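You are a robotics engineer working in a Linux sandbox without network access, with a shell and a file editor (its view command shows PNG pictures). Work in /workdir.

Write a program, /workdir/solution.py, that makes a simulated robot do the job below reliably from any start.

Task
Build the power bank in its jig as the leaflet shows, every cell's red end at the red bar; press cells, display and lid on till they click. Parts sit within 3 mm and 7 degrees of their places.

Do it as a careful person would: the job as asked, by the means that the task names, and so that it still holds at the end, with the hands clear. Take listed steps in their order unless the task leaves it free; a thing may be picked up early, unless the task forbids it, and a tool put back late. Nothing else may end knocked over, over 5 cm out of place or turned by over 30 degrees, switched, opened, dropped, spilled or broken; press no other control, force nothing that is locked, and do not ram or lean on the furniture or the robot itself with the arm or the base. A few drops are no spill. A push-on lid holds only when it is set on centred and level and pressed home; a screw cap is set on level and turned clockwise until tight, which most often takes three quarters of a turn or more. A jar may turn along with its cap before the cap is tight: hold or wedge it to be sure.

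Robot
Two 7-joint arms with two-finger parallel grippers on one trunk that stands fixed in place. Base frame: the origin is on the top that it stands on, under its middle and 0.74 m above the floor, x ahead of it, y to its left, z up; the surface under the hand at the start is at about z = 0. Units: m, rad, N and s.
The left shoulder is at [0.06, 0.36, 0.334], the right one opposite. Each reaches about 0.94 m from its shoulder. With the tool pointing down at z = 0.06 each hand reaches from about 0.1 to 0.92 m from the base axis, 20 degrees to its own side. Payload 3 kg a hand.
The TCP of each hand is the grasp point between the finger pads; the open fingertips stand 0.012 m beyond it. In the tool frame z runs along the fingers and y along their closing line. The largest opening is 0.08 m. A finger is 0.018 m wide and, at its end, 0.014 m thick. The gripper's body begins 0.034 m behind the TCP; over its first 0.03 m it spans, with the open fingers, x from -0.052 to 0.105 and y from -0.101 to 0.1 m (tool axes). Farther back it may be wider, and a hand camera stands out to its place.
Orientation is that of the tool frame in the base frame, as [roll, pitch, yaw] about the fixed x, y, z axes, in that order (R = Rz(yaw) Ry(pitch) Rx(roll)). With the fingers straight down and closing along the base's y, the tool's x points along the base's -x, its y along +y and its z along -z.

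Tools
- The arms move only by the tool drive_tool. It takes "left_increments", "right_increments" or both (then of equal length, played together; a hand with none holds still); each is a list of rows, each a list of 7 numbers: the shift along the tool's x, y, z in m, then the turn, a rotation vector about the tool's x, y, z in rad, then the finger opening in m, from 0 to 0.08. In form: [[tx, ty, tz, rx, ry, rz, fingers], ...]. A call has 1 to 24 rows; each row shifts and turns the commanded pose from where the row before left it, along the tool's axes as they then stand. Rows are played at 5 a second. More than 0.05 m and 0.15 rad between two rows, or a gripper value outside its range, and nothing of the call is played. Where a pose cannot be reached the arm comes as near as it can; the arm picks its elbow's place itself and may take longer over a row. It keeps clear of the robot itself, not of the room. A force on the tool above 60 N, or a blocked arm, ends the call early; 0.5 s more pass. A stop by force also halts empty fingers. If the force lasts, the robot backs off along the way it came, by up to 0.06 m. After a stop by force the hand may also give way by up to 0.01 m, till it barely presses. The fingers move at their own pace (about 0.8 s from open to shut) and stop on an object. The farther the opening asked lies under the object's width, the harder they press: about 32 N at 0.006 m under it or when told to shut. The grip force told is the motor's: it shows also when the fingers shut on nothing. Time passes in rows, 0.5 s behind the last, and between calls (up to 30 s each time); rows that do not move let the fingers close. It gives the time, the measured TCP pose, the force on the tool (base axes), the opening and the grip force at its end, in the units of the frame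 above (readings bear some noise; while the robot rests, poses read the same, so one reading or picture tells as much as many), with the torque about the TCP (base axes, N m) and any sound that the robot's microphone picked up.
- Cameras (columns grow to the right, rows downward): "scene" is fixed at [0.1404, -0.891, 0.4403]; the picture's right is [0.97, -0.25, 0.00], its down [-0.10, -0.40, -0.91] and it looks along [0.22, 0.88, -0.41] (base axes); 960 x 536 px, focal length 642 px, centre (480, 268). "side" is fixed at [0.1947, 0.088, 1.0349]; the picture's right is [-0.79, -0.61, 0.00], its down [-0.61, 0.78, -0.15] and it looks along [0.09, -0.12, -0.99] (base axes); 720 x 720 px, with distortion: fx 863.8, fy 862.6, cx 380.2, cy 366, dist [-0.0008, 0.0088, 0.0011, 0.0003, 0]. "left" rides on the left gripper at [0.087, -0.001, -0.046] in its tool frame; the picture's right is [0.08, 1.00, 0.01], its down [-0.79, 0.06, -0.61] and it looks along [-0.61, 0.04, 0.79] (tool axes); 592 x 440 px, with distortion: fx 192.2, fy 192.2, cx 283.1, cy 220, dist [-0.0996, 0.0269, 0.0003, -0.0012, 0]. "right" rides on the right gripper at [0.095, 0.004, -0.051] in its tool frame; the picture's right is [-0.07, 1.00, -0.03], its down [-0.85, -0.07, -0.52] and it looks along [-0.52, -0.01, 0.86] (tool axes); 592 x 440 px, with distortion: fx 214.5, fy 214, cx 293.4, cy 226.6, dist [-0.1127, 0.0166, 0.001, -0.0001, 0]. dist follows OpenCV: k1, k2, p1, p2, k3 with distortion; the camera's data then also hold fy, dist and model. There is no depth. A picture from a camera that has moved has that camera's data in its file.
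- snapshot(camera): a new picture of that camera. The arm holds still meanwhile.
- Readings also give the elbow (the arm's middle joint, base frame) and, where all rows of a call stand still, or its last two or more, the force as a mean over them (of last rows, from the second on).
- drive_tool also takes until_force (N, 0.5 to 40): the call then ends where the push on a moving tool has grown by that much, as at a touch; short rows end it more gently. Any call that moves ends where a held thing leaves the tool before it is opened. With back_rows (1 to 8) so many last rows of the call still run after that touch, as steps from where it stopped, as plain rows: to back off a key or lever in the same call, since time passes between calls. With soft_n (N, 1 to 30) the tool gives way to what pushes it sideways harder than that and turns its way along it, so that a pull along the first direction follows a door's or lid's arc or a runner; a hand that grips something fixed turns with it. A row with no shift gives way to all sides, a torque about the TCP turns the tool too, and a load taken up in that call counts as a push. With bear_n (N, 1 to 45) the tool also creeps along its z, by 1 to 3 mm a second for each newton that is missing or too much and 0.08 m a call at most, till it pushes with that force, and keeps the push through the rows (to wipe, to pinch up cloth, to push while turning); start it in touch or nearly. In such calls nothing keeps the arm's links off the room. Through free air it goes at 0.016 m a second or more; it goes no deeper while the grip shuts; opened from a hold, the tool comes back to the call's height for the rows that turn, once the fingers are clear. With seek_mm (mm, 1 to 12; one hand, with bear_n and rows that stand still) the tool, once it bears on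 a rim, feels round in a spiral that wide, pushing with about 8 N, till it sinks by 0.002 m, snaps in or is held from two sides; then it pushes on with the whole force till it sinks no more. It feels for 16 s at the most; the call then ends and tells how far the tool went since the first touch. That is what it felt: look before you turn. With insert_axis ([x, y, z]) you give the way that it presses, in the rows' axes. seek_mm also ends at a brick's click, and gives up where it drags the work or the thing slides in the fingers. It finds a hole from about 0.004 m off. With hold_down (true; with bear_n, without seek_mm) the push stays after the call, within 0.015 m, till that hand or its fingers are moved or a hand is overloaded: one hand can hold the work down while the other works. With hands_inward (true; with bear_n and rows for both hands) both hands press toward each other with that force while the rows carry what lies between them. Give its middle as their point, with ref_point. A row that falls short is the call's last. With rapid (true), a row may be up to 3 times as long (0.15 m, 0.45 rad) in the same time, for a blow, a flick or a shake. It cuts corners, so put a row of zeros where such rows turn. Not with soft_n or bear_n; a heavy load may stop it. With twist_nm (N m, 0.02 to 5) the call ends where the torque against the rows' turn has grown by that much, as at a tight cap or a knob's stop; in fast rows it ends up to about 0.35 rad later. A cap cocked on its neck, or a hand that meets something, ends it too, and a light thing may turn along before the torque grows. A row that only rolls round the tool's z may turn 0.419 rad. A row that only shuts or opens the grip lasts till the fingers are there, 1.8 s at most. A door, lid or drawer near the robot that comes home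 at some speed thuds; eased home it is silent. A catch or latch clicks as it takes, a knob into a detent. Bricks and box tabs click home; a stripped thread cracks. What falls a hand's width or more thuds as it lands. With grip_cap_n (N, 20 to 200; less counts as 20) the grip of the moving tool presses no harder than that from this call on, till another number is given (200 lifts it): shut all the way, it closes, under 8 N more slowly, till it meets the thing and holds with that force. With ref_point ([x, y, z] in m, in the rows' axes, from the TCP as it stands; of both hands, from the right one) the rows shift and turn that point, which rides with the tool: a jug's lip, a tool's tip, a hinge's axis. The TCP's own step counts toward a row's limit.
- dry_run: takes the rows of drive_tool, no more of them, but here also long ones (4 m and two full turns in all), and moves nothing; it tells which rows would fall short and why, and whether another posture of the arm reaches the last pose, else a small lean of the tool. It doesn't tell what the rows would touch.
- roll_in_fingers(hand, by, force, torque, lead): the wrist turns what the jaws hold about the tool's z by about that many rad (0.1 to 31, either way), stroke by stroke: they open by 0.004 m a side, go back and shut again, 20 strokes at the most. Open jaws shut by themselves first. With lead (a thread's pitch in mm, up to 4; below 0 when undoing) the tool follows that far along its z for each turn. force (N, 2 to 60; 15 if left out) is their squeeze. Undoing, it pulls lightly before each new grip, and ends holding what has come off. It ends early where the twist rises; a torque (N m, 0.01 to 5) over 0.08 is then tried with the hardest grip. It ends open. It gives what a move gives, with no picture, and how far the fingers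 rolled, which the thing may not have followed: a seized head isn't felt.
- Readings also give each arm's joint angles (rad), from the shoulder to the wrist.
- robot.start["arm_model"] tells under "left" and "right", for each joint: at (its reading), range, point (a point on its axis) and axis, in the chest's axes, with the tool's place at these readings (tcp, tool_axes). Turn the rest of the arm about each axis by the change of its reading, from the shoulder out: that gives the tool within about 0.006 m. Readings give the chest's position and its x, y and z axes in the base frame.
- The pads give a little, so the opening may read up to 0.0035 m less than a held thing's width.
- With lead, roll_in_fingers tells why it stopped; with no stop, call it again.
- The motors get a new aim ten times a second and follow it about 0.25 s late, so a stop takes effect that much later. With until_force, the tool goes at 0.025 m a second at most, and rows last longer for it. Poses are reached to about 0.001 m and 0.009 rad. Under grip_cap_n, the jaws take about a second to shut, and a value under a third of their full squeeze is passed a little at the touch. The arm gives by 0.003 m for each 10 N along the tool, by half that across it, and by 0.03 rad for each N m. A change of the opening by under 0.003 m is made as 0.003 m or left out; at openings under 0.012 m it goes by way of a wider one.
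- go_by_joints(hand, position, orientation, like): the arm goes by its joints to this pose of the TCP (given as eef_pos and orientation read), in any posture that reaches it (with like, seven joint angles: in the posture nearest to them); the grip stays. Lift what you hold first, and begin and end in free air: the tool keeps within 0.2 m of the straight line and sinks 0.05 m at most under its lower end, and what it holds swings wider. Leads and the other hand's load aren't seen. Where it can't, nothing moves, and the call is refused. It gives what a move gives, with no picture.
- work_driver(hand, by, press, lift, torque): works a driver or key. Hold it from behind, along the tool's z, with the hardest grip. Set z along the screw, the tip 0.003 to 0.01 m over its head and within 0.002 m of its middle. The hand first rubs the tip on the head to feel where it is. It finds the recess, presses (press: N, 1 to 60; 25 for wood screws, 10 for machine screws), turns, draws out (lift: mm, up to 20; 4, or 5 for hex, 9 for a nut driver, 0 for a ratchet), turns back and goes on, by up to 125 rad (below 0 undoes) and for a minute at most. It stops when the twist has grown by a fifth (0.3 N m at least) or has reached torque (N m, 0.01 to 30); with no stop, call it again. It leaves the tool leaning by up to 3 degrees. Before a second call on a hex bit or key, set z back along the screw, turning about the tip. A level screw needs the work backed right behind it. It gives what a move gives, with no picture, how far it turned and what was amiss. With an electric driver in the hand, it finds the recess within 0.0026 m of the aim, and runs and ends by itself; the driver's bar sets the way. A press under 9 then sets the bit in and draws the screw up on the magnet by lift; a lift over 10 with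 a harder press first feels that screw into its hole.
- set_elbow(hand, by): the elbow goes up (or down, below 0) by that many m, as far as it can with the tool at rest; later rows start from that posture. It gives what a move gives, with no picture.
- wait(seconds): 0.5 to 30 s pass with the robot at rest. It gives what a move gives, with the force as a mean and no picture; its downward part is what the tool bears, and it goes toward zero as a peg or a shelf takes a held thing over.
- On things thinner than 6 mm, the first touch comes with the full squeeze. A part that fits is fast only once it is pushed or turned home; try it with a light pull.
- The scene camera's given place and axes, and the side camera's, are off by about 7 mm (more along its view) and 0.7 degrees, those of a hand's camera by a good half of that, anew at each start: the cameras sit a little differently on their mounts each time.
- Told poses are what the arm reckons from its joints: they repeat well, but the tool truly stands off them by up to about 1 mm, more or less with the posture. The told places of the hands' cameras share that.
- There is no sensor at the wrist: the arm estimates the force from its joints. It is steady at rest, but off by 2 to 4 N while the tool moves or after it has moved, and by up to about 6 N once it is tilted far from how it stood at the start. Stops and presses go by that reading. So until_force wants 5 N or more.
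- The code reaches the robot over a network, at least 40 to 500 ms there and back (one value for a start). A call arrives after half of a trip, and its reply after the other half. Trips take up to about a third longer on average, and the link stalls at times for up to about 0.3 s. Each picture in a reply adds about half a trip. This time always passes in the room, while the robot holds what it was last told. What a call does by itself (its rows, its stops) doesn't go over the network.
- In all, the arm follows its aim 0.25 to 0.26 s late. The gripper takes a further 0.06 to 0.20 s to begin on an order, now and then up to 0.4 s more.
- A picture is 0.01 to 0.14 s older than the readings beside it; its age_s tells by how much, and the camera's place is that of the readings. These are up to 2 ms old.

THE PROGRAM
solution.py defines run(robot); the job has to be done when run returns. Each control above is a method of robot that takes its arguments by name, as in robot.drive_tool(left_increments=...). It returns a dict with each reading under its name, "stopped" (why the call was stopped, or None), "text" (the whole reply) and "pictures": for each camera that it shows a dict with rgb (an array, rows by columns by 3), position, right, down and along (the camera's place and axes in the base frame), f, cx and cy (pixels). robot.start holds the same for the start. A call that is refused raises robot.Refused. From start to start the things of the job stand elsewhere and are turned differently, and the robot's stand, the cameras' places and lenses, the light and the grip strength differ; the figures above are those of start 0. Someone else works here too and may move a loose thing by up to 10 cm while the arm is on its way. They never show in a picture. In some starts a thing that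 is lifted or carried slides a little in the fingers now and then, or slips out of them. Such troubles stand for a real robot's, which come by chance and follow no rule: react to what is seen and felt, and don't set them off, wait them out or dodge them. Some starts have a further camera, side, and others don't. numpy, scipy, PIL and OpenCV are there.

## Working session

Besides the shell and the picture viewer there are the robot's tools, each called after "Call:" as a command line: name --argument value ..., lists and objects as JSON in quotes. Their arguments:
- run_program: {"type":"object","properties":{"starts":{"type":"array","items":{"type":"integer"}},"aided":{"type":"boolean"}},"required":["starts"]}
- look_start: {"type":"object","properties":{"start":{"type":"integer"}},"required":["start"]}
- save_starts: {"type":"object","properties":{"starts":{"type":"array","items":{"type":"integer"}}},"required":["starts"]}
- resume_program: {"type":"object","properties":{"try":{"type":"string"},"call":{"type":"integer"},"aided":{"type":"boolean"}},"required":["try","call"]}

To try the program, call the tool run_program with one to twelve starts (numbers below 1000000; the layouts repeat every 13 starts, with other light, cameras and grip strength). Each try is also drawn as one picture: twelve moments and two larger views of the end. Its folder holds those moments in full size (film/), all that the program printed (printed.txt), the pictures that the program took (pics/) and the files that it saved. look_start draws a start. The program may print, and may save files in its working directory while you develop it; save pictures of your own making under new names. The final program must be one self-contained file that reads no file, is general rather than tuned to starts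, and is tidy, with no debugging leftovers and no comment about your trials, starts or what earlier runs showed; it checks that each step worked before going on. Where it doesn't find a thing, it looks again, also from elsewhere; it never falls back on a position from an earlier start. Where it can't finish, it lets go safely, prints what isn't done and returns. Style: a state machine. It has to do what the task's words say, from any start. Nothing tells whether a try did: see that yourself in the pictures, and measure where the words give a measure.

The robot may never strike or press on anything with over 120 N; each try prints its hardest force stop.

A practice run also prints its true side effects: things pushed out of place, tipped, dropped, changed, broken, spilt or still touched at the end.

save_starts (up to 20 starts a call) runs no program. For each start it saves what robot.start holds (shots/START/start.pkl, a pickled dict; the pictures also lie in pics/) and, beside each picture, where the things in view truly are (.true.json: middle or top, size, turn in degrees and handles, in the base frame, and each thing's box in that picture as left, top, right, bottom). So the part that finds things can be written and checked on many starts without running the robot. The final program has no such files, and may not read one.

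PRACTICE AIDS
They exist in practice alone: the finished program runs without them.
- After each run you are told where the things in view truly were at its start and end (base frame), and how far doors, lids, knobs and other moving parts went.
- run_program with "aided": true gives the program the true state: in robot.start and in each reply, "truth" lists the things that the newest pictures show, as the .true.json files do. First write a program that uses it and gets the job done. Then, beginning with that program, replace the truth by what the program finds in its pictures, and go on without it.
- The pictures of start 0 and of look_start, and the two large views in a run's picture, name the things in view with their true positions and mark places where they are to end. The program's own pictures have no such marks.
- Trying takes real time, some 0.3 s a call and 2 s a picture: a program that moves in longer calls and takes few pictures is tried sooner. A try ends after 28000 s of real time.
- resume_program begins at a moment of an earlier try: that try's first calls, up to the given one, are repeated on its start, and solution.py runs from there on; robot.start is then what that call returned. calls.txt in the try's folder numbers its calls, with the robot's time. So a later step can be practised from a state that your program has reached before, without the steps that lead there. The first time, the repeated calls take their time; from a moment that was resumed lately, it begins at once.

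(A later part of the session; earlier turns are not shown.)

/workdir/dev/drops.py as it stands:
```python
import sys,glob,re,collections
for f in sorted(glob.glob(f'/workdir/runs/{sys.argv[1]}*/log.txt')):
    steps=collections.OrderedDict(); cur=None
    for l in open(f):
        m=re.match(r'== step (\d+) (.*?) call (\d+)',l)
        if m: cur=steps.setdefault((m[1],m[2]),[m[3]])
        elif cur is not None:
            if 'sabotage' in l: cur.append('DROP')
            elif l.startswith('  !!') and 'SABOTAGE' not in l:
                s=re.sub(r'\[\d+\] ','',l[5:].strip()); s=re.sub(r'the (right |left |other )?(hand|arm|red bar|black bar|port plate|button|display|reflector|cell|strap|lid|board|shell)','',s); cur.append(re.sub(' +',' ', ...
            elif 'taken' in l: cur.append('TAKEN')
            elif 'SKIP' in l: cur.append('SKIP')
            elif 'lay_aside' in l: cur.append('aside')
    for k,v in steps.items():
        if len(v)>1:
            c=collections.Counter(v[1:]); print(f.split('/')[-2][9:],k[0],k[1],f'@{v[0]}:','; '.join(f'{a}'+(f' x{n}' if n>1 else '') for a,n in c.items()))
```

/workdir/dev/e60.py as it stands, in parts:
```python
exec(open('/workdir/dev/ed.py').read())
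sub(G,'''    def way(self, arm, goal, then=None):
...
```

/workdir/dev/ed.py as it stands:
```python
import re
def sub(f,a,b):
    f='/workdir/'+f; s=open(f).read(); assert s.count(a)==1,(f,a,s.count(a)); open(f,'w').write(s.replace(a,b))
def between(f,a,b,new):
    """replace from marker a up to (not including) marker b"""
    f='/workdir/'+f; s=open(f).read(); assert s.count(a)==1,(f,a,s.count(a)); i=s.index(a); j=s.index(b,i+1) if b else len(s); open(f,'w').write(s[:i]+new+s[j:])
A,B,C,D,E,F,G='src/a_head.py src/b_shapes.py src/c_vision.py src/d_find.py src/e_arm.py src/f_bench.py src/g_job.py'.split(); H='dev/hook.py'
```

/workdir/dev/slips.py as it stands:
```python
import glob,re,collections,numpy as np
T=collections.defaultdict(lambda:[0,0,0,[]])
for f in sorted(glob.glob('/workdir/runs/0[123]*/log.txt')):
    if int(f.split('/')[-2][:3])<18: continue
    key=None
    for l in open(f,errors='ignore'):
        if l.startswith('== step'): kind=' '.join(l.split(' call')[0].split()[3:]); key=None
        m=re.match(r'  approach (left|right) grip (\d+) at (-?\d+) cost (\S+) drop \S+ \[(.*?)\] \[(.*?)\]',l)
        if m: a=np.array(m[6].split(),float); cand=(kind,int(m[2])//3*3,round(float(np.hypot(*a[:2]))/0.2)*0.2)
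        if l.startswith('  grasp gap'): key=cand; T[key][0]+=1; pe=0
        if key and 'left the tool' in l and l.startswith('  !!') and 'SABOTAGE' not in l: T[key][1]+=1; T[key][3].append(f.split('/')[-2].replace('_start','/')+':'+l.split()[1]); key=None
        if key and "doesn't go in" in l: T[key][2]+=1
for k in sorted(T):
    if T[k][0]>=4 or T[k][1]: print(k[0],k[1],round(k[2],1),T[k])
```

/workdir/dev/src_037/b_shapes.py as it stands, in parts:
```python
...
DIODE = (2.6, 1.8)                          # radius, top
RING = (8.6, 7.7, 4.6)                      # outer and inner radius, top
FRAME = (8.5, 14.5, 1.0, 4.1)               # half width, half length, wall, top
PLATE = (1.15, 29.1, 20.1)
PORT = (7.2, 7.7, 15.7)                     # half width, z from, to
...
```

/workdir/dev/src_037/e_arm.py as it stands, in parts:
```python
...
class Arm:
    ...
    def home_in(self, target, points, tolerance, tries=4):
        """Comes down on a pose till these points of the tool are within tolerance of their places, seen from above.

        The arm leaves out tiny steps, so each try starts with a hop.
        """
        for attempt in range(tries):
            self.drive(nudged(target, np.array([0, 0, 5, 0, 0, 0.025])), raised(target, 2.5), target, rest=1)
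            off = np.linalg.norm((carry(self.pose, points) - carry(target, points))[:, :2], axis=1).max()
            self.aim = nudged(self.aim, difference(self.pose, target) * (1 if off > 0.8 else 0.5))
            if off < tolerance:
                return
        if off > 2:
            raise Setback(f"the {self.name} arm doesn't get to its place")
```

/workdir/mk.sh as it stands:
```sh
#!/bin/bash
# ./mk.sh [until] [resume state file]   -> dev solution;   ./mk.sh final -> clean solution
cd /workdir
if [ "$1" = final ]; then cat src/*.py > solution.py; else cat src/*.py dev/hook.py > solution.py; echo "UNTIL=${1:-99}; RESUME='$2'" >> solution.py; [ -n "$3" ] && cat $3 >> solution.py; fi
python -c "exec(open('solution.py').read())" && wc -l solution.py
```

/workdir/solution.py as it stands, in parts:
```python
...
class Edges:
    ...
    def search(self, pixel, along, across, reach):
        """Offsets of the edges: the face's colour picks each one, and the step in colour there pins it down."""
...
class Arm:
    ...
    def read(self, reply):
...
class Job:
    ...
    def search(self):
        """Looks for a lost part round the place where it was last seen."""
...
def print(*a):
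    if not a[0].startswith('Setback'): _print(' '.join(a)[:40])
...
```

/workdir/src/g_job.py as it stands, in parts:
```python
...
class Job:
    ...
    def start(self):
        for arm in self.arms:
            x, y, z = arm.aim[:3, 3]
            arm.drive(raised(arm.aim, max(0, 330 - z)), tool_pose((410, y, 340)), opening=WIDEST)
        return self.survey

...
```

```bash
cd /workdir; grep -c "doesn't go in" runs/0[123]*/log.txt | grep -v ":0" | sed 's/runs\///; s/_start/\//; s/\/log.txt//' | tr '\n' ' '; echo; for p in 022 029 032 033; do echo "-- $p"; python dev/drops.py $p; done
```

```text
013/0:6 013/12:9 013/4:6 013/5:6 013/8:2 017/13:21 017/16:14 017/18:17 017/20:21 017/22:21 018/26:10 018/30:1 018/31:3 018/33:1 019/40:13 019/41:12 019/43:2 019/44:11 019/45:7 019/47:1 019/48:36 019/50:5 020/56:10 020/58:22 020/59:1 020/62:5 022/71:4 032/124:3 037/139:1 
-- 022
65 0 shell @118: aside
65 2 black bar @221: insert was stopped: stopped in row
65 10 cell @562: aside
66 13 reflector @697: aside
66 15 lid @977: approach isn't where it was
69 14 button @664: approach isn't where it was
71 14 button @697: bring has no clear way x3; aside x4; approach isn't where it was; approach has no clear way; grasp has something beside it that; hand_over didn't close on  x3; TAKEN; insert doesn't go in x4
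72 5 cell @303: approach isn't where it was
73 12 display @627: aside; search_widely no display is in sig
73 14 button @915: approach isn't where it was; bring was stopped: stopped in row 
74 0 shell @118: bring was stopped: stopped in row ; check is cramped; make_room lies where no hand gets 
74 7 cell @476: bring was stopped: stopped in row ; check sits askew
74 12 display @744: aside
74 13 reflector @809: bring has no clear way x3; aside
75 10 cell @589: aside
75 13 reflector @758: approach was stopped: out of reach
75 14 button @815: approach was stopped: out of reach
76 0 shell @118: grasp was stopped: stopped in row ; bring was stopped: stopped in row 
77 8 cell @461: bring was stopped: stopped in row 
77 9 cell @559: next_step is cramped
-- 029
100 12 display @606: aside
100 13 reflector @666: aside
100 14 button @717: approach isn't where it was
101 10 cell @584: aside
104 0 shell @125: aside
104 10 cell @546: aside
105 1 red bar @157: approach has no clear way
106 1 red bar @167: approach has no clear way
106 9 cell @488: approach isn't where it was
106 10 cell @562: aside
106 15 lid @798: aside
107 13 reflector @632: approach isn't where it was
99 6 cell @347: bring was stopped: stopped in row 
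99 12 display @646: approach has no clear way x7; search_widely no display is in sig x6; hand_over didn't close on  x3; aside; grasp the fingers didn't close on  x2; approach isn't where it was
-- 032
123 12 display @640: aside
123 14 button @729: aside
124 1 red bar @158: grasp was stopped: stopped in row 
124 12 display @652: insert doesn't go in x3; aside
124 13 reflector @872: approach isn't where it was
125 2 black bar @219: approach has no clear way
125 12 display @645: aside
126 0 shell @118: bring was stopped: stopped in row 
126 12 display @635: aside
126 13 reflector @699: aside
127 10 cell @559: aside
127 14 button @755: bring was stopped: stopped in row ; approach is the other way up
130 0 shell @118: aside
130 10 cell @537: aside
132 10 cell @490: aside
132 15 lid @722: aside
133 10 cell @510: approach isn't where it was; aside
-- 033
140 3 board @253: aside
140 10 cell @682: aside
140 11 strap @751: grasp was stopped: stopped in row 
140 14 button @1024: aside; TAKEN
141 3 board @224: aside
141 12 display @653: grasp the fingers didn't close on ; aside
141 14 button @864: TAKEN
142 3 board @249: aside
142 14 button @842: approach is the other way up; aside; TAKEN
143 0 shell @118: aside
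143 3 board @249: aside
143 10 cell @609: aside
143 14 button @865: approach is the other way up; TAKEN
144 0 shell @128: approach isn't where it was
144 3 board @265: aside
144 15 lid @1140: approach isn't where it was; aside
145 3 board @223: aside
145 10 cell @587: aside
145 12 display @717: aside
145 14 button @903: approach is the other way up x12; aside; TAKEN
145 15 lid @1280: aside
```

```bash
cd /workdir; ./mk.sh final; python -m pyflakes solution.py 2>/dev/null; python - <<'E'
import ast,re,collections
src=open('/workdir/solution.py').read(); tree=ast.parse(src)
words=collections.Counter(re.findall(r'[A-Za-z_]\w*',src))
for n in ast.walk(tree):
    if isinstance(n,(ast.FunctionDef,ast.ClassDef)) and words[n.name]<2: print('unused def',n.name)
    if isinstance(n,ast.Name) and isinstance(n.ctx,ast.Store) and words[n.id]<2: print('unused name',n.id,n.lineno)
    if isinstance(n,ast.Attribute) and isinstance(n.ctx,ast.Store) and words[n.attr]<2: print('unused attr',n.attr,n.lineno)
    if isinstance(n,ast.FunctionDef):
        used={x.id for x in ast.walk(n) if isinstance(x,ast.Name) and isinstance(x.ctx,ast.Load)}
        for a in n.args.args:
            if a.arg not in used and a.arg!='self': print('unused arg',n.name,a.arg)
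        for x in ast.walk(n):
            if isinstance(x,ast.Name) and isinstance(x.ctx,ast.Store) and x.id not in used and x.id!='_': print('unused local',n.name,x.id)
print(max(map(len,src.split('\n'))))
print([l for l in src.split('\n') if re.search(r'print\(|open\(|truth|pickle|\brun \d|start \d|layout|trial',l)])
E
cat src/a_head.py; grep -n "bear_n" solution.py
```

```text
2448 solution.py
unused name RING 105
unused name FRAME 106
unused local home_in attempt
unused local start x
137
['                print(f"Setback: {trouble}")', '        print("Not done:", ", ".join(step.kind for step in self.steps))']
"""Builds the power bank in its jig with two arms and their hand cameras.

Lengths are in mm and angles in rad, except where the robot is spoken to. A pose is a 4 x 4 matrix.
A part's own axes are those of the finished power bank: x from the cells toward the board,
y toward the red bar, z up.
"""
import functools
import itertools
from collections import namedtuple

import cv2
import numpy as np
from scipy.spatial.transform import Rotation

X, Y, Z = np.eye(3)
CORNERS = np.array(list(itertools.product((False, True), repeat=3)))


# ---------------------------------------------------------------------------------------- geometry

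def pose(at=(0, 0, 0), turn=(0, 0, 0)):
    T = np.eye(4)
    T[:3, :3] = Rotation.from_rotvec(np.array(turn, float)).as_matrix()
    T[:3, 3] = at
    return T


def inverse(T):
    return np.linalg.inv(T)


def carry(T, points):
    return np.asarray(points) @ T[:3, :3].T + T[:3, 3]


def nudged(T, step):
    """T shifted by step[:3] and turned about its own origin by step[3:], both in base axes."""
    out = pose(turn=step[3:]) @ T
    out[:3, 3] = T[:3, 3] + step[:3]
    return out


def difference(T, origin):
    """The step that nudges origin into T."""
    turn = Rotation.from_matrix(T[:3, :3] @ origin[:3, :3].T).as_rotvec()
    return np.r_[T[:3, 3] - origin[:3, 3], turn]


def raised(T, by):
    return pose(by * Z) @ T


def unit(v):
    return v / np.maximum(np.linalg.norm(v, axis=-1, keepdims=True), 1e-12)


def dot(a, b):
    return (a * b).sum(-1)


def wrapped(angle):
    return (angle + np.pi) % (2 * np.pi) - np.pi


def heading(v):
    return np.arctan2(v[1], v[0])


def angle_between(a, b):
    return np.arccos(np.clip(dot(unit(a), unit(b)), -1, 1))


def turn_between(a, b):
    return unit(np.cross(a, b)) * angle_between(a, b)
1383:            elif self.stopped or "bear_n" in options:
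```

```bash
cd /workdir; cat > /tmp/e.py <<'E'
exec(open('/workdir/dev/ed.py').read())
sub(B,'''RING = (8.6, 7.7, 4.6)                      # outer and inner radius, top
FRAME = (8.5, 14.5, 1.0, 4.1)               # half width, half length, wall, top
''','')
sub(E,'for attempt in range(tries):','for _ in range(tries):')
sub(E,'elif self.stopped or "bear_n" in options:','elif self.stopped:')
sub(G,'x, y, z = arm.aim[:3, 3]','y, z = arm.aim[1:3, 3]')
E
python /tmp/e.py; ./mk.sh final; sed -n 40,150p src/b_shapes.py; sed -n 258,396p src/b_shapes.py
```

```text
2446 solution.py
HANDLE = (-45.1, 42.5, 6.8, 21.0, 28.4)     # x from, to, half width, z from, to
LID_WINDOW = (55.55, 7.85, 6.4, 11.85)
LID_LENS = (77.0, 16.3, 7.1)
LID_HOLE = (55.5, -16.0, 6.3)

WHITE, BLACK, RED, BLUE, GREEN, YELLOW, WOOD, TOP = range(8)


def rounded(radius, count=3):
    """Half sizes of so many rectangles that fill a circle."""
    angles = (np.arange(count) + 0.5) * np.pi / 2 / count
    return radius * np.c_[np.sin(angles), np.cos(angles)]


class Shape:
    """Boxes that fill a part, and points on the edges by which it is seen.

    An edge point has the normal of its face, the way out of the face and the face's colour.
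    A rim point shows only where the edge is part of the outline.
    A mark is a point that has, or has not, a colour that tells which way round the part is.
    """

    def __init__(self, spacing, glints=False):
        self.spacing = self.usual_spacing = spacing
        self.glints = glints    # how large a glinting part looks depends on the light
        self.edges, self.flanks, self.marks, self.solids = [], [], [], []

    def solid(self, a, b):
        self.solids.append((np.minimum(a, b), np.maximum(a, b)))

    def post(self, radius, height, count=3):
        for x, y in rounded(radius, count):
            self.solid((-x, -y, 0), (x, y, height))

    def spread(self, a, b):
        a, b = np.array(a, float), np.array(b, float)
        count = max(1, round(np.linalg.norm(b - a) / self.spacing))
        return a + np.outer((np.arange(count) + 0.7) / (count + 0.4), b - a)

    def line(self, a, b, normal, out, colour, rim=False):
        self.edges += [np.r_[p, normal, out, colour, rim] for p in self.spread(a, b)]

    def patch(self, a, b, colour, normal=Z, rim=False):
        middle, half = np.add(a, b) / 2, np.abs(np.subtract(b, a)) / 2
        for out in (X, -X, Y, -Y, Z, -Z):
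            if out @ normal == 0:
                along = np.cross(normal, out) * half
                self.line(middle + out * half - along, middle + out * half + along, normal, out, colour, rim)

    def box(self, a, b, colour):
        self.solid(a, b)
        middle, half = np.add(a, b) / 2, np.abs(np.subtract(b, a)) / 2
        for normal in (X, -X, Y, -Y, Z, -Z):
            centre, span = middle + normal * half, half * (normal == 0)
            self.patch(centre - span, centre + span, colour, normal, rim=True)

    def spokes(self, radius, axis):
        turns = np.linspace(0, 2 * np.pi, max(12, 4 * round(1.6 * radius / self.spacing)), endpoint=False)
        return np.outer(np.cos(turns), X) + np.outer(np.sin(turns), np.cross(axis, X))

    def disc(self, centre, radius, colour, normal=Z, rim=False, hole=False):
        for spoke in self.spokes(radius, normal):
            self.edges.append(np.r_[centre + radius * spoke, normal, -spoke if hole else spoke, colour, rim])

    def girdle(self, centre, radius, out, colour, rim=False):
        for spoke in self.spokes(radius, out):
            self.edges.append(np.r_[centre + radius * spoke, spoke, out, colour, rim])

    def flank(self, a, b, radius, colour):
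        self.flanks += [np.r_[p, unit(np.subtract(b, a)), radius, colour] for p in self.spread(a, b)]

    def mark(self, a, b, normal, colour, has=1):
        self.marks += [np.r_[p, normal, colour, has] for p in self.spread(a, b)]

    def done(self):
        self.marks = np.array(self.marks).reshape(-1, 8)
        self.edges = np.array(self.edges).reshape(-1, 11)
        self.flanks = np.array(self.flanks).reshape(-1, 8)
        self.solids = np.array(self.solids, float)
        self.low, self.high = self.solids[:, 0].min(0), self.solids[:, 1].max(0)
        self.middle, self.size = (self.low + self.high) / 2, self.high - self.low
        return self

    def seen_from(self, eye):
        """Points, tangents, ways out and colours of the edges that face an eye."""
        point, normal, out = self.edges[:, :3], self.edges[:, 3:6], self.edges[:, 6:9]
        colour, rim = self.edges[:, 9], self.edges[:, 10] > 0
        sight = unit(eye - point)
        shows = np.where(rim, (dot(normal, sight) > 0) & (dot(out, sight) <= 0), dot(normal, sight) > 0.3)
        found = [(point[shows], np.cross(normal, out)[shows], (out + normal * rim[:, None])[shows], colour[shows])]
        centre, axis, radius = self.flanks[:, :3], self.flanks[:, 3:6], self.flanks[:, 6:7]
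        toward = eye - centre - dot(eye - centre, axis)[:, None] * axis
        lean = np.minimum(radius / np.linalg.norm(toward, axis=1, keepdims=True), 1)
        for side in (1, -1):
            spoke = unit(toward) * lean + side * np.cross(axis, unit(toward)) * np.sqrt(1 - lean ** 2)
            found.append((centre + radius * spoke, axis, spoke, self.flanks[:, 7]))
        point, tangent, out, colour = (np.concatenate(part) for part in zip(*found))
        return point, tangent, out, colour.astype(int)


def leaflet_shape():
    """The origin is the middle of the sheet's lower edge, and y runs up the sheet."""
    s = Shape(8.0)
    x, y, _ = LEAFLET
    s.solid((-x, 0, -4), (x, y, 0))
    s.solid((-0.6 * x, 0, -150), (0.6 * x, y, 0))
    s.patch((-x, 0, 0), (x, y, 0), WHITE)
    return s.done()


def trunk_shape():
    for at in BOARD_HOLE[1:3]:
        s.disc(np.array([BOARD_HOLE[0], at, top]), BOARD_HOLE[3], BLUE, rim=True, hole=True)
    s.disc(np.r_[LAMP_AT, DIODE[1]], DIODE[0], YELLOW)
    low, high = np.subtract(SWITCH_AT, SWITCH[0]), np.add(SWITCH_AT, SWITCH[0])
    s.solid(np.r_[low, top], np.r_[high, SWITCH[1]])
    s.solid(np.r_[low + 2, top], np.r_[high - 2, SWITCH[2]])
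    s.patch(np.r_[low, SWITCH[1]], np.r_[high, SWITCH[1]], WHITE, rim=True)
    return s.done()


def plate_shape():
    s = Shape(2.0)
    s.box((-PLATE[0], -PLATE[1], 0), PLATE, BLACK)
    for face, end in itertools.product((1, -1), repeat=2):
        s.mark((face * PLATE[0], 9 * end, 10), (face * PLATE[0], 23 * end, 10), face * X, BLACK, has=end)
    return s.done()


def cell_shape():
    """The origin is the cell's middle."""
    s = Shape(3.0)
    radius, end, band, band_end = CELL
    for x, z in rounded(radius):
        s.solid((-x, -end, -z), (x, end, z))
    s.flank((2 - end) * Y, (band - 1) * Y, radius, GREEN)
    s.girdle(-end * Y, radius - 0.3, -Y, GREEN, rim=True)
    s.spacing = 1.4
    s.flank((band + 1) * Y, (end - 2) * Y, radius, RED)
    s.girdle(band * Y, radius, -Y, RED)
    s.girdle(band_end * Y, radius, Y, RED)
    return s.done()


def strap_shape():
    s = Shape(2.5)
    s.box((-STRAP[0], -STRAP[1], 0), STRAP, RED)
    for side in (1, -1):
        s.disc(np.array([side * STRAP_HOLE[0], 0, STRAP[2]]), STRAP_HOLE[1], RED, hole=True)
    return s.done()


def button_shape():
    s = Shape(1.2)
    radius, height, bevel = BUTTON
    s.post(radius, height)
    s.flank(0.5 * Z, (height - 0.5) * Z, radius, RED)
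    for centre, out, rim in (((height - bevel / 2) * Z, Z, radius - bevel / 2), (0 * Z, -Z, radius)):
        s.disc(centre, rim, RED, out, rim=True)
        s.girdle(centre, rim, out, RED, rim=True)
    return s.done()


def reflector_shape():
    s = Shape(1.0, glints=True)
    radius, height, lens = REFLECTOR
    s.post(radius, height)
    s.disc(height * Z, lens, WHITE)
    return s.done()


def display_shape():
    s = Shape(1.2, glints=True)
    x, y, height, screen_x, screen_y = DISPLAY
    s.solid((-x, -y, 0), (x, y, height))
    s.patch((-screen_x, -screen_y, height), (screen_x, screen_y, height), BLACK)
    for side in (1, -1):
        s.mark((side * (x - 0.6), -y + 2, height), (side * (x - 0.6), y - 2, height), Z, WHITE)
    return s.done()


def lid_shape():
    s = Shape(3.0)
    x, y, top = LID
    s.box((-x, -y, 0), (x, y, top), BLUE)
    s.solid((HANDLE[0], -HANDLE[2], top), (HANDLE[1], HANDLE[2], HANDLE[4]))
    s.patch((HANDLE[0], -HANDLE[2], HANDLE[4]), (HANDLE[1], HANDLE[2], HANDLE[4]), BLACK, rim=True)
    s.spacing = 1.5
    middle, half = np.array(LID_WINDOW[:2]), np.array(LID_WINDOW[2:])
    s.patch(np.r_[middle - half, top], np.r_[middle + half, top], BLACK)
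    s.disc(np.r_[LID_LENS[:2], top], LID_LENS[2], WHITE)
    s.disc(np.r_[LID_HOLE[:2], top], LID_HOLE[2], BLUE, rim=True, hole=True)
    return s.done()


def fallen_bar_shape(colour, back):
    s = Shape(3.0)
    s.box((-BAR[0], -BAR[1], 0), BAR, colour)
    face = -back * BAR[1]
    s.patch((-CONTACTS[0], face, CONTACTS[1]), (CONTACTS[0], face, CONTACTS[2]), WHITE, -back * Y)
    for at in (np.arange(6) - 2.5) * PITCH:
        for side in (1, -1):
            s.line((at + side * PAD[0], face, PAD[1]), (at + side * PAD[0], face, PAD[2]), -back * Y, side * X, YELLOW)
    s.marks = list(bar_shape(colour, back).marks)
    return s.done()


def fallen_plate_shape():
    s = Shape(2.0)
    s.box((-PLATE[0], -PLATE[1], 0), PLATE, BLACK)
    for face, at in itertools.product((1, -1), SOCKET[2:4]):
        s.patch((face * PLATE[0], at - PORT[0], PORT[1]), (face * PLATE[0], at + PORT[0], PORT[2]), WHITE, face * X)
    s.marks = list(plate_shape().marks)
    return s.done()


def fallen_reflector_shape():
    """Its sides mirror what is round them, so it looks slimmer than it is."""
    s = Shape(1.0)
    radius, height, lens = REFLECTOR
    s.post(0.85 * radius, height)
    s.disc(height * Z, lens, WHITE)
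    s.flank(Z, (height - 1) * Z, 0.85 * radius, WHITE)
    s.girdle(0 * Z, radius, -Z, WHITE)
    s.girdle(height * Z, radius, Z, WHITE, rim=True)
    return s.done()


def fallen_display_shape():
    s = Shape(1.2)
    x, y, height, screen_x, screen_y = DISPLAY
    s.box((-x, -y, 0), (x, y, height), WHITE)
    s.patch((-screen_x, -screen_y, height), (screen_x, screen_y, height), BLACK)
    s.mark((0, -8, height), (0, 8, height), Z, WHITE, has=-1)
    s.mark((0, -8, 0), (0, 8, 0), -Z, WHITE)
    return s.done()


SHAPES = {"leaflet": leaflet_shape(), "trunk": trunk_shape(), "foot": foot_shape(),
          "neighbours": neighbours_shape(), "jig": jig_shape(), "shell": shell_shape(),
          "red bar": bar_shape(RED, 1), "black bar": bar_shape(BLACK, -1),
          "board": board_shape(), "port plate": plate_shape(), "cell": cell_shape(), "strap": strap_shape(),
          "button": button_shape(), "reflector": reflector_shape(), "display": display_shape(), "lid": lid_shape()}
# The parts that can fall over, with the edges that show from any side.
FALLEN_SHAPES = {"red bar": fallen_bar_shape(RED, 1), "black bar": fallen_bar_shape(BLACK, -1),
                 "port plate": fallen_plate_shape(), "button": button_shape(),
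                 "reflector": fallen_reflector_shape(), "display": fallen_display_shape()}
ROUND = ("button", "reflector")
```

```bash
cd /workdir; cat src/c_vision.py
```

```text
# ----------------------------------------------------------------------- cameras and edge fitting

MOUNT_DOUBT = np.r_[6.0, 6.0, 9.0, 0.015, 0.015, 0.015, np.full(7, 0.0007)]  # shift, turn, joint zeros
READING_DOUBT = np.r_[np.full(3, 0.06), np.full(3, 0.0002)]
EDGE_DOUBT = 0.6    # px
GAMMA = 1.6         # blur spreads light evenly, not pixel values
FAINT = 0.07        # weakest contrast that counts as an edge


def finger_boxes(gap):
    """Boxes that fill the two fingers, in tool axes."""
    pieces = ((9, 0, 15.2, -6.5, 12), (9, 6, 20, -14, -6.5), (9, 11, 26, -24, -14), (11, 11, 26.5, -36, -24))
    return np.array([np.sort([(-x, side * (gap / 2 + near), top), (x, side * (gap / 2 + far), end)], axis=0)
                     for x, near, far, top, end in pieces for side in (1, -1)])


PALM_BOX = np.array([[(-30.0, -104, -110), (30, 104, -32)]])


def crossed(points, eye, boxes):
    """Which of the lines of sight from the points to the eye pass through one of the boxes."""
    way = eye - points
    way = np.where(np.abs(way) < 1e-6, 1e-6, way)[:, None]
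    a, b = (boxes[:, 0] - points[:, None]) / way, (boxes[:, 1] - points[:, None]) / way
    enters, leaves = np.minimum(a, b).max(-1), np.maximum(a, b).min(-1)
    return ((enters < leaves) & (leaves > 0) & (enters < 1)).any(1)


class Rig:
    """An arm's joints and hand camera, with the measured errors of the camera's mount and the joints' zeros."""

    def __init__(self, model, chest):
        self.model, self.chest = model, chest
        self.camera = np.eye(4)     # in tool axes
        self.error = np.zeros(13)
        self.balance = np.ones(3, np.float32)
        self.green = np.zeros(3, np.float32)    # weights that tell how much greener than the bench top a colour is

    def chain(self, joints):
        """The joints' axes, points on them, and the pose of the last link."""
        T, axes, points = self.chest, [], []
        for axis, point, turn in zip(self.model["axis"], self.model["point"], np.subtract(joints, self.model["at"])):
            axis, point = unit(np.array(axis)), 1000 * np.array(point)
            axes.append(T[:3, :3] @ axis)
            points.append(carry(T, point))
            T = T @ pose(point, axis * turn) @ pose(-point)
        return np.array(axes), np.array(points), T

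    def joint_effect(self, joints, at):
        """How a pose at this place shifts and turns with each joint."""
        axes, points, _ = self.chain(joints)
        return np.c_[np.cross(axes, at - points), axes].T

    def true_pose(self, told, joints):
        return nudged(told, self.joint_effect(joints, told[:3, 3]) @ self.error[6:])


class View:
    """A picture from a hand camera."""

    def __init__(self, picture, rig, joints, gap):
        self.rig, self.joints, self.gap = rig, joints, gap
        self.rgb = cv2.GaussianBlur(np.ascontiguousarray(picture["rgb"], np.uint8), (5, 5), 0.6)
        self.focus = np.array([picture["f"], picture.get("fy", picture["f"])])
        self.centre = np.array([picture["cx"], picture["cy"]]) - 0.5
        self.lens = np.array(picture.get("dist", np.zeros(5)), float)
        self.size = np.array(self.rgb.shape[1::-1])
        axes = Rotation.from_matrix(np.c_[picture["right"], picture["down"], picture["along"]])
        self.told = pose(1000 * np.array(picture["position"]), axes.as_rotvec())
        self.effect = np.c_[np.kron(np.eye(2), self.told[:3, :3]), rig.joint_effect(joints, self.told[:3, 3])]
        self.correct()

    def correct(self):
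        self.pose = nudged(self.told, self.effect @ self.rig.error)
        self.eye = self.pose[:3, 3]
        self.tool = self.rig.true_pose(self.told @ inverse(self.rig.camera), self.joints)

    def project(self, points):
        """Pixels of the points, and which of them lie in the picture."""
        local = (points - self.eye) @ self.pose[:3, :3]
        x, y = np.clip(np.moveaxis(local[..., :2] / np.maximum(local[..., 2:], 1), -1, 0), -4, 4)
        k1, k2, p1, p2, k3 = self.lens
        r = x * x + y * y
        bulge = 1 + r * (k1 + r * (k2 + r * k3))
        pixels = np.stack([x * bulge + 2 * p1 * x * y + p2 * (r + 2 * x * x),
                           y * bulge + 2 * p2 * x * y + p1 * (r + 2 * y * y)], -1) * self.focus + self.centre
        unfolded = (r < 4) & (1 + r * (3 * k1 + r * (5 * k2 + r * 7 * k3)) > 0.3)
        return pixels, (local[..., 2] > 20) & unfolded & ((pixels > 4) & (pixels < self.size - 5)).all(-1)

    def rays(self, pixels):
        """Lines of sight through the pixels, in the camera's axes."""
        matrix = np.array([[self.focus[0], 0, self.centre[0]], [0, self.focus[1], self.centre[1]], [0, 0, 1]])
        flat = cv2.undistortPointsIter(np.array(pixels, float).reshape(-1, 1, 2), matrix, self.lens,
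                                       None, None, (3, 40, 1e-6)).reshape(-1, 2)
        return unit(np.c_[flat, np.ones(len(flat))])

    def colours(self, pixels):
        seen = cv2.remap(self.rgb, pixels.astype(np.float32), None, cv2.INTER_CUBIC, borderMode=cv2.BORDER_REPLICATE)
        return seen * self.rig.balance

    def behind_gripper(self, points, margin=1.5):
        to_tool = inverse(self.tool)
        boxes = np.r_[finger_boxes(self.gap), PALM_BOX] + margin * np.array([[-1], [1]])
        return crossed(carry(to_tool, points), carry(to_tool, self.eye), boxes)

    def covered(self, grid):
        """The same for a fine grid of places."""
        coarse = grid[::4, ::4]
        hidden = self.behind_gripper(coarse.reshape(-1, 3), 4).reshape(coarse.shape[:2])
        return np.kron(hidden, np.ones((4, 4), bool))[:grid.shape[0], :grid.shape[1]]


class Thing:
    def __init__(self, kind, at, scale, shape=None, identity=None):
        self.kind, self.pose, self.scale = kind, at, scale
        self.shape = shape or SHAPES[kind]
        self.identity = identity or object()    # shared by the same thing at other poses

    def place(self, points):
        return carry(self.pose, self.scale * np.asarray(points, float))

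    def local(self, points):
        return carry(inverse(self.pose), points) / self.scale

    @property
    def middle(self):
        return self.place(self.shape.middle)

    @property
    def upright(self):
        return self.pose[2, 2] > 0.85

    @property
    def leans(self):
        return np.abs(self.pose[2, :3]).max() < 0.999

    @property
    def fallen(self):
        return self.shape in FALLEN_SHAPES.values()

    @property
    def radius(self):
        return self.scale * np.linalg.norm(self.shape.size) / 2

    def corners(self, margin=0):
        return self.place(np.where(CORNERS, self.shape.high + margin, self.shape.low - margin))

    def at(self, other_pose):
        return Thing(self.kind, other_pose, self.scale, self.shape, self.identity)

    def besides(self, things):
        return [thing for thing in things if thing.identity is not self.identity]

    def turned(self, turn):
        """The thing turned about its middle, in its own axes."""
        middle = self.scale * self.shape.middle
        return self.at(self.pose @ pose(middle, turn) @ pose(-middle))

    def distances(self, points):
        """How far each point lies outside the thing; below 0 inside it."""
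        low, high = self.shape.solids.transpose(1, 2, 0)[..., None]
        local = np.ascontiguousarray(self.local(points).T)[:, None]
        beyond = np.maximum(low - local, local - high, order="C")
        return self.scale * (np.sqrt((np.maximum(beyond, 0) ** 2).sum(0)) + np.minimum(beyond.max(0), 0)).min(0)

    def hides(self, points, eye, margin):
        return crossed(self.local(points), self.local(eye), self.shape.solids + margin * np.array([[-1], [1]]))


def tints(rgb, rig):
    """How white, black, red, blue, green and yellow the colours are."""
    r, g, b = np.moveaxis(rgb, -1, 0)
    darkest, lightest = np.minimum(np.minimum(r, g), b), np.maximum(np.maximum(r, g), b)
    return np.stack([darkest, -lightest, r - 1.25 * g, 1.5 * (b - g), rgb @ rig.green, r - b])


@functools.lru_cache(48)
def tinted(view, colour, blur):
    image = tints(view.rgb * view.rig.balance, view.rig)[colour].astype(np.int16)
    return cv2.GaussianBlur(image, (0, 0), blur) if blur else image


def edges_in_view(thing, view, others):
    """The thing's edge points that nothing hides, their colours, their pixels and the way out across each."""
    point, tangent, out, colour = thing.shape.seen_from(thing.local(view.eye))
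    placed = thing.place(point)
    pixel, shows = view.project(placed)
    across = unit(view.project(thing.place(point + 0.1 * tangent))[0] - pixel)[:, ::-1] * (1, -1)
    across *= np.where(dot(across, view.project(thing.place(point + 0.1 * out))[0] - pixel) < 0, -1, 1)[:, None]
    if shows.any():
        shows &= ~view.behind_gripper(placed) & ~thing.hides(placed, view.eye, -0.35)
        for other in thing.besides(others):
            if np.linalg.norm(other.middle - thing.middle) < other.radius + thing.radius + 60:
                shows &= ~other.hides(placed, view.eye, 0.3)
    return point[shows], colour[shows], pixel[shows], across[shows]


class Edges:
    """A thing's edge points as a picture shows them, each looked for within reach px of where it should be."""

    def __init__(self, thing, view, reach, others=()):
        self.thing, self.view = thing, view
        self.point, self.colour, pixel, across = edges_in_view(thing, view, others)
        self.count, self.contrast, self.plane = len(pixel), np.zeros(0), np.zeros((0, 3))
        if self.count:
            along = across[:, ::-1] * (-1, 1)
            offset = self.search(pixel, along, across, reach + 2 * thing.shape.glints)
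            pixel = pixel + (offset - thing.shape.glints * np.median(offset).clip(-1.5, 3))[:, None] * across
            plane = np.cross(view.rays(pixel), view.rays(pixel + along))
            self.plane = plane / (dot(plane, view.rays(pixel + across)) + 1e-12)[:, None]

    def search(self, pixel, along, across, reach):
        """Offsets of the edges: the face's colour picks each one, and the step in colour there pins it down."""
        offsets = np.arange(-round(2 * reach) - 6, round(2 * reach) + 7) / 2
        line = pixel[:, None] + offsets[:, None] * across[:, None]
        rgb = sum(self.view.colours(line + aside * along[:, None]) for aside in (-0.7, 0, 0.7)) / 3
        each = np.arange(self.count)
        tint = tints(rgb, self.view.rig)[self.colour, each]
        drop = (tint[:, :-6] + tint[:, 1:-5] - tint[:, 5:-1] - tint[:, 6:])[:, 3:-3] / 2
        best = np.argmax(drop * np.exp(-0.5 * (offsets[6:-6] / reach) ** 2), 1) + 6
        inside, outside = rgb[each, best - 3], rgb[each, best + 3]
        self.contrast = drop[each, best - 6] / (np.maximum(inside, outside).max(-1) + 25)
        rgb = np.maximum(rgb, 0) ** GAMMA
        change = rgb[each, best - 3] - rgb[each, best + 3]
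        change = change + 2 * change.mean(-1, keepdims=True)
        slope = np.pad(dot(rgb[:, :-2] - rgb[:, 2:], change[:, None]), ((0, 0), (1, 1)))
        best = best + np.argmax(slope[each[:, None], best[:, None] + np.arange(-2, 3)], 1) - 2
        before, peak, after = (slope[each, best + k] for k in (-1, 0, 1))
        self.contrast[(before > peak) | (after > peak)] = 0
        return offsets[best] + np.clip(0.25 * (after - before) / np.maximum(2 * peak - before - after, 1e-6), -0.5, 0.5)

    def errors(self):
        """For each point: how many px it lies off its edge, how that grows with its place, and the place."""
        placed = self.thing.place(self.point)
        sight = placed - self.view.eye
        distance = np.linalg.norm(sight, axis=1, keepdims=True)
        gradient = self.plane @ self.view.pose[:3, :3].T / distance
        return dot(gradient, sight), gradient, placed

    def weights(self, error, tolerance):
        trust = np.clip((self.contrast - FAINT / 2) / (3 * FAINT), 0, 1)
        return trust / (1 + (error / tolerance) ** 2) ** 2 / EDGE_DOUBT ** 2

    def agree(self, tolerance=0.8):
        return (np.abs(self.errors()[0]) < tolerance) & (self.contrast > FAINT)


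def sensitivity(gradient, placed, pivot):
    return np.c_[gradient, np.cross(placed - pivot, gradient)]


def stiffness(shift, turn, axes=np.eye(3)):
    """How firmly a pose is believed, from the doubt in its shifts along and turns about the given axes."""
    frame = np.kron(np.eye(2), axes)
    return frame @ np.diag(1 / np.r_[shift, turn] ** 2.0) @ frame.T


def agreement(thing, views, others=()):
    """The share of the thing's visible edge points that the pictures bear out, and how many there are."""
    found = [agrees for view in views for agrees in Edges(thing, view, 2, others).agree()]
    return sum(found) / (len(found) + 2), len(found)


def slide(thing, views, steps, others=(), blur=0):
    """Nudges the thing by that one of the steps at which its edges show best. Coarse steps want blurred pictures."""
    total = np.zeros(len(steps))
    for view in views:
        found = edges_in_view(thing, view, others)
        point, colour, pixel, across = (column[::1 + len(column) // 70 if blur else 1] for column in found)
        placed = thing.place(point)
        moves = [np.broadcast_to(way, placed.shape) for way in (X, Y, Z)]
        moves += [np.cross(way, placed - thing.pose[:3, 3]) for way in (X, Y, Z)]
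        effect = np.stack([view.project(placed + 0.01 * move)[0] - pixel for move in moves], 1) / 0.01
        at = np.float32(pixel[:, None]) + np.float32(steps) @ np.float32(effect)
        for own in np.unique(colour):
            inside, outside = (cv2.remap(tinted(view, own, blur), at[colour == own] + np.float32(side * across[colour == own, None]),
                                         None, cv2.INTER_LINEAR, borderMode=cv2.BORDER_REPLICATE) for side in (-1, 1 + 1.5 * blur))
            total += np.tanh((inside - outside) / np.float32(40)).sum(0)
    thing.pose = nudged(thing.pose, steps[np.argmax(total - 1e-3 * np.abs(steps).sum(1))])


def shake(thing, views, others=()):
    """Brings a thing from a rough guess, which may be tilted wrongly too, near to its edges."""
    dice, size = np.random.default_rng(0), thing.shape.size
    levers = np.maximum(np.sqrt(size @ size - size ** 2) / 2, 25)
    for spread, blur in ((7, 2), (5, 2), (3.5, 2), (2.5, 1), (1.5, 1), (1, 1)):
        jolts = spread * dice.normal(size=(1200, 6)) * np.linspace(0, 1.2, 1200)[:, None] ** 0.3
        turn = jolts[:, 3:] / levers @ thing.pose[:3, :3].T
        shift = jolts[:, :3] * (0.6, 0.6, 1) + np.cross(turn, thing.pose[:3, 3] - thing.middle)
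        slide(thing, views, np.c_[shift, turn], others, blur)


def slide_lengthwise(thing, views, others=()):
    """Long edges and the shell's bays fit at many places along a thing; it lies where the fewest of them overhang."""
    size = thing.shape.size
    steps = np.outer(sorted(range(-10, 11), key=abs), size == size.max()) * thing.scale * PITCH / 8
    for _ in range(3 if size.max() > 55 else 0):
        shares, counts = np.transpose([agreement(thing.at(thing.pose @ pose(step)), views, others) for step in steps])
        best = np.argmax((shares - 0.2 - 0.025 * steps.any(1)) * counts)
        thing.pose = thing.pose @ pose(steps[best])
        if best < len(steps) - 6:
            break


def lattice(*spans):
    """Every combination of evenly spread values; each span is (largest value, count to each side)."""
    return np.array(list(itertools.product(*(np.linspace(-most, most, 2 * count + 1) for most, count in spans))))


def fit(thing, views, belief, expected=None, others=(), reaches=(5, 3, 1.5, 1.5)):
    """Moves the thing till its edges lie on the pictures'. Returns how firmly they hold it there."""
    expected = thing.pose if expected is None else expected
    for reach in reaches:
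        found = [Edges(thing, view, reach, others) for view in views]
        for tolerance in (reach, 0.6 * reach, 0.4 * reach):
            firmness, pull = belief.copy(), belief @ difference(thing.pose, expected)
            for edges in found:
                error, gradient, placed = edges.errors()
                rows = sensitivity(gradient, placed, thing.pose[:3, 3])
                weighted = rows.T * edges.weights(error, tolerance) / max(1, reach / 1.5) ** 2 / (1 + edges.count / 60)
                firmness += weighted @ rows
                pull += weighted @ error
            thing.pose = nudged(thing.pose, -np.linalg.solve(firmness, pull))
    return firmness


def calibrate_by_edges(things, views, rigs, reaches=(3, 2, 1.5, 1.5)):
    """Refines the rigs' errors, the things' poses and their common scale together. The first thing lies level."""
    first = 13 * len(rigs) + 1
    size = first + 6 * len(things)
    doubt = np.r_[np.tile(MOUNT_DOUBT, len(rigs)), 0.02, np.tile([3, 3, 3, 0.03, 0.03, 0.03], len(things))]
    tilt = slice(first + 3, first + 5)
    doubt[tilt] = 3e-4
    for reach in reaches:
        firmness, pull = np.diag(1 / doubt ** 2), np.zeros(size)
        pull[tilt] = np.cross(Z, things[0].pose[:3, 2])[:2] / doubt[tilt] ** 2
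        pull[:first - 1] = np.concatenate([rig.error / MOUNT_DOUBT ** 2 for rig in rigs])
        for view in views:
            joint = np.diag(np.r_[np.zeros(size), 1 / READING_DOUBT ** 2, 0])
            for index, thing in enumerate(things):
                edges = Edges(thing, view, reach, things)
                error, gradient, placed = edges.errors()
                camera = -sensitivity(gradient, placed, view.eye)
                rows = np.c_[camera @ view.effect, dot(gradient, placed - thing.pose[:3, 3]) / thing.scale,
                             sensitivity(gradient, placed, thing.pose[:3, 3]), camera, error]
                slots = np.r_[13 * rigs.index(view.rig) + np.arange(13), first - 1,
                              first + 6 * index + np.arange(6), size + np.arange(7)]
                joint[np.ix_(slots, slots)] += rows.T * edges.weights(error, 0.4 * reach) @ rows
            own = slice(size, size + 6)
            joint -= joint[:, own] @ np.linalg.solve(joint[own, own], joint[own])
            firmness += joint[:size, :size]
            pull += joint[:size, -1]
        step = -np.linalg.solve(firmness, pull)
        for index, rig in enumerate(rigs):
            rig.error = rig.error + step[13 * index:13 * index + 13]
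        for thing, own_step in zip(things, step[first:].reshape(-1, 6)):
            thing.pose, thing.scale = nudged(thing.pose, own_step), thing.scale + step[first - 1]
        for view in views:
            view.correct()


def plan_view(view, height, grain, radius):
    """The picture as seen from straight above, on the level at this height: image, what is seen, places."""
    steps = np.arange(-radius, radius, grain, dtype=np.float32)
    places = np.dstack([*np.meshgrid(view.eye[0] + steps, view.eye[1] - steps), np.full((len(steps),) * 2, height)])
    pixels, seen = view.project(places)
    seen &= ~view.covered(places)
    x, y, width, depth = cv2.boundingRect(seen.astype(np.uint8))
    return [layer[y:y + depth, x:x + width] for layer in (view.colours(pixels), seen, places)]


def landmarks(view):
    """Lines of sight, in the camera's axes, to distinct spots of a picture, and their descriptions."""
    grain = 0.8 * view.eye[2] / view.focus[0]
    image, seen, places = plan_view(view, 0, grain, 1.5 * view.eye[2])
    grey = image.mean(-1)
    grey = np.clip(grey * 220 / np.percentile(grey[seen], 99), 0, 255).astype(np.uint8)
    spots, looks = cv2.SIFT_create(900, contrastThreshold=0.02).detectAndCompute(
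        grey, cv2.erode(seen.astype(np.uint8), np.ones((9, 9))))
    small = [i for i, spot in enumerate(spots) if spot.size < 10]
    if len(small) < 3:
        return None
    at = np.array([spots[i].pt for i in small]) - 0.25
    found = places[0, 0] + grain * np.c_[at[:, 0], -at[:, 1], np.zeros(len(at))]
    return unit((found - view.eye) @ view.pose[:3, :3]), looks[small]


def meeting(eyes, rays):
    """Where pairs of lines of sight come nearest, how far along each that is, and by what angle they miss."""
    base, normal = eyes[1] - eyes[0], np.cross(rays[0], rays[1])
    lengths = np.array([dot(np.cross(base, ray), normal) for ray in rays[::-1]]) / (dot(normal, normal) + 1e-12)
    miss = dot(base, unit(normal)) / (np.hypot(*lengths) + 1e-6)
    return (eyes + lengths[..., None] * rays).mean(0), lengths, miss


def calibrate_by_landmarks(views, rigs):
    """Finds the rigs' errors from spots that show in two pictures. Returns the spots' places."""
    marks = [landmarks(view) for view in views]
    owners, sights = [], []
    for i, j in itertools.combinations([i for i, mark in enumerate(marks) if mark], 2):
        if 50 < np.linalg.norm(views[i].eye - views[j].eye) < 300:
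            for best, second in cv2.BFMatcher().knnMatch(marks[i][1], marks[j][1], k=2):
                if best.distance < min(0.75 * second.distance, 220):
                    owners.append((i, j))
                    sights.append((marks[i][0][best.queryIdx], marks[j][0][best.trainIdx]))
    owners, sights = np.array(owners, int).reshape(-1, 2).T, np.array(sights).reshape(-1, 2, 3).transpose(1, 0, 2)

    def meet(errors):
        poses = np.array([nudged(view.told, view.effect @ errors.reshape(-1, 13)[rigs.index(view.rig)])
                          for view in views])[owners]
        return meeting(poses[..., :3, 3], np.einsum("knij,knj->kni", poses[..., :3, :3], sights))

    errors, doubt = np.concatenate([rig.error for rig in rigs]), np.tile(MOUNT_DOUBT, len(rigs))
    for tolerance in np.geomspace(0.03, 0.0015, 12):
        places, lengths, miss = meet(errors)
        sound = (lengths.min(0) > 100) & (lengths.max(0) < 600) & (places[:, 2] > -40)
        rows = np.array([(meet(errors + 1e-3 * step)[2] - miss) * 1e3 for step in np.diag(doubt)]).T
        weighted = rows.T * sound / (1 + (miss / tolerance) ** 2) ** 2 / (3 * tolerance) ** 2
        errors = errors - doubt * np.linalg.solve(weighted @ rows + np.eye(len(doubt)), weighted @ miss + errors / doubt)
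    for rig, error in zip(rigs, errors.reshape(-1, 13)):
        rig.error = error
    for view in views:
        view.correct()
    places, _, miss = meet(errors)
    return places[sound & (np.abs(miss) < 0.002)]


def balance_colours(rig, views):
    """Takes the palest things that a camera has seen for white, and the commonest green for the bench top's."""
    own = [view for view in views if view.rig is rig]
    rgb = np.concatenate([cv2.resize(view.rgb, (74, 55), interpolation=cv2.INTER_AREA).reshape(-1, 3) for view in own])
    rgb = rgb[rgb.max(1) < 245]
    white = rgb[rgb.min(1) >= np.percentile(rgb.min(1), 90)].mean(0)
    rig.balance = (180 / white).astype(np.float32)
    rgb = rgb * rig.balance
    r, g, b = np.median(rgb[colour_maps(rgb[None])[TOP][0] > 0.5], axis=0)
    rig.green = np.float32([-2.4, (2.4 * r + 1.4 * b) / g, -1.4])
```

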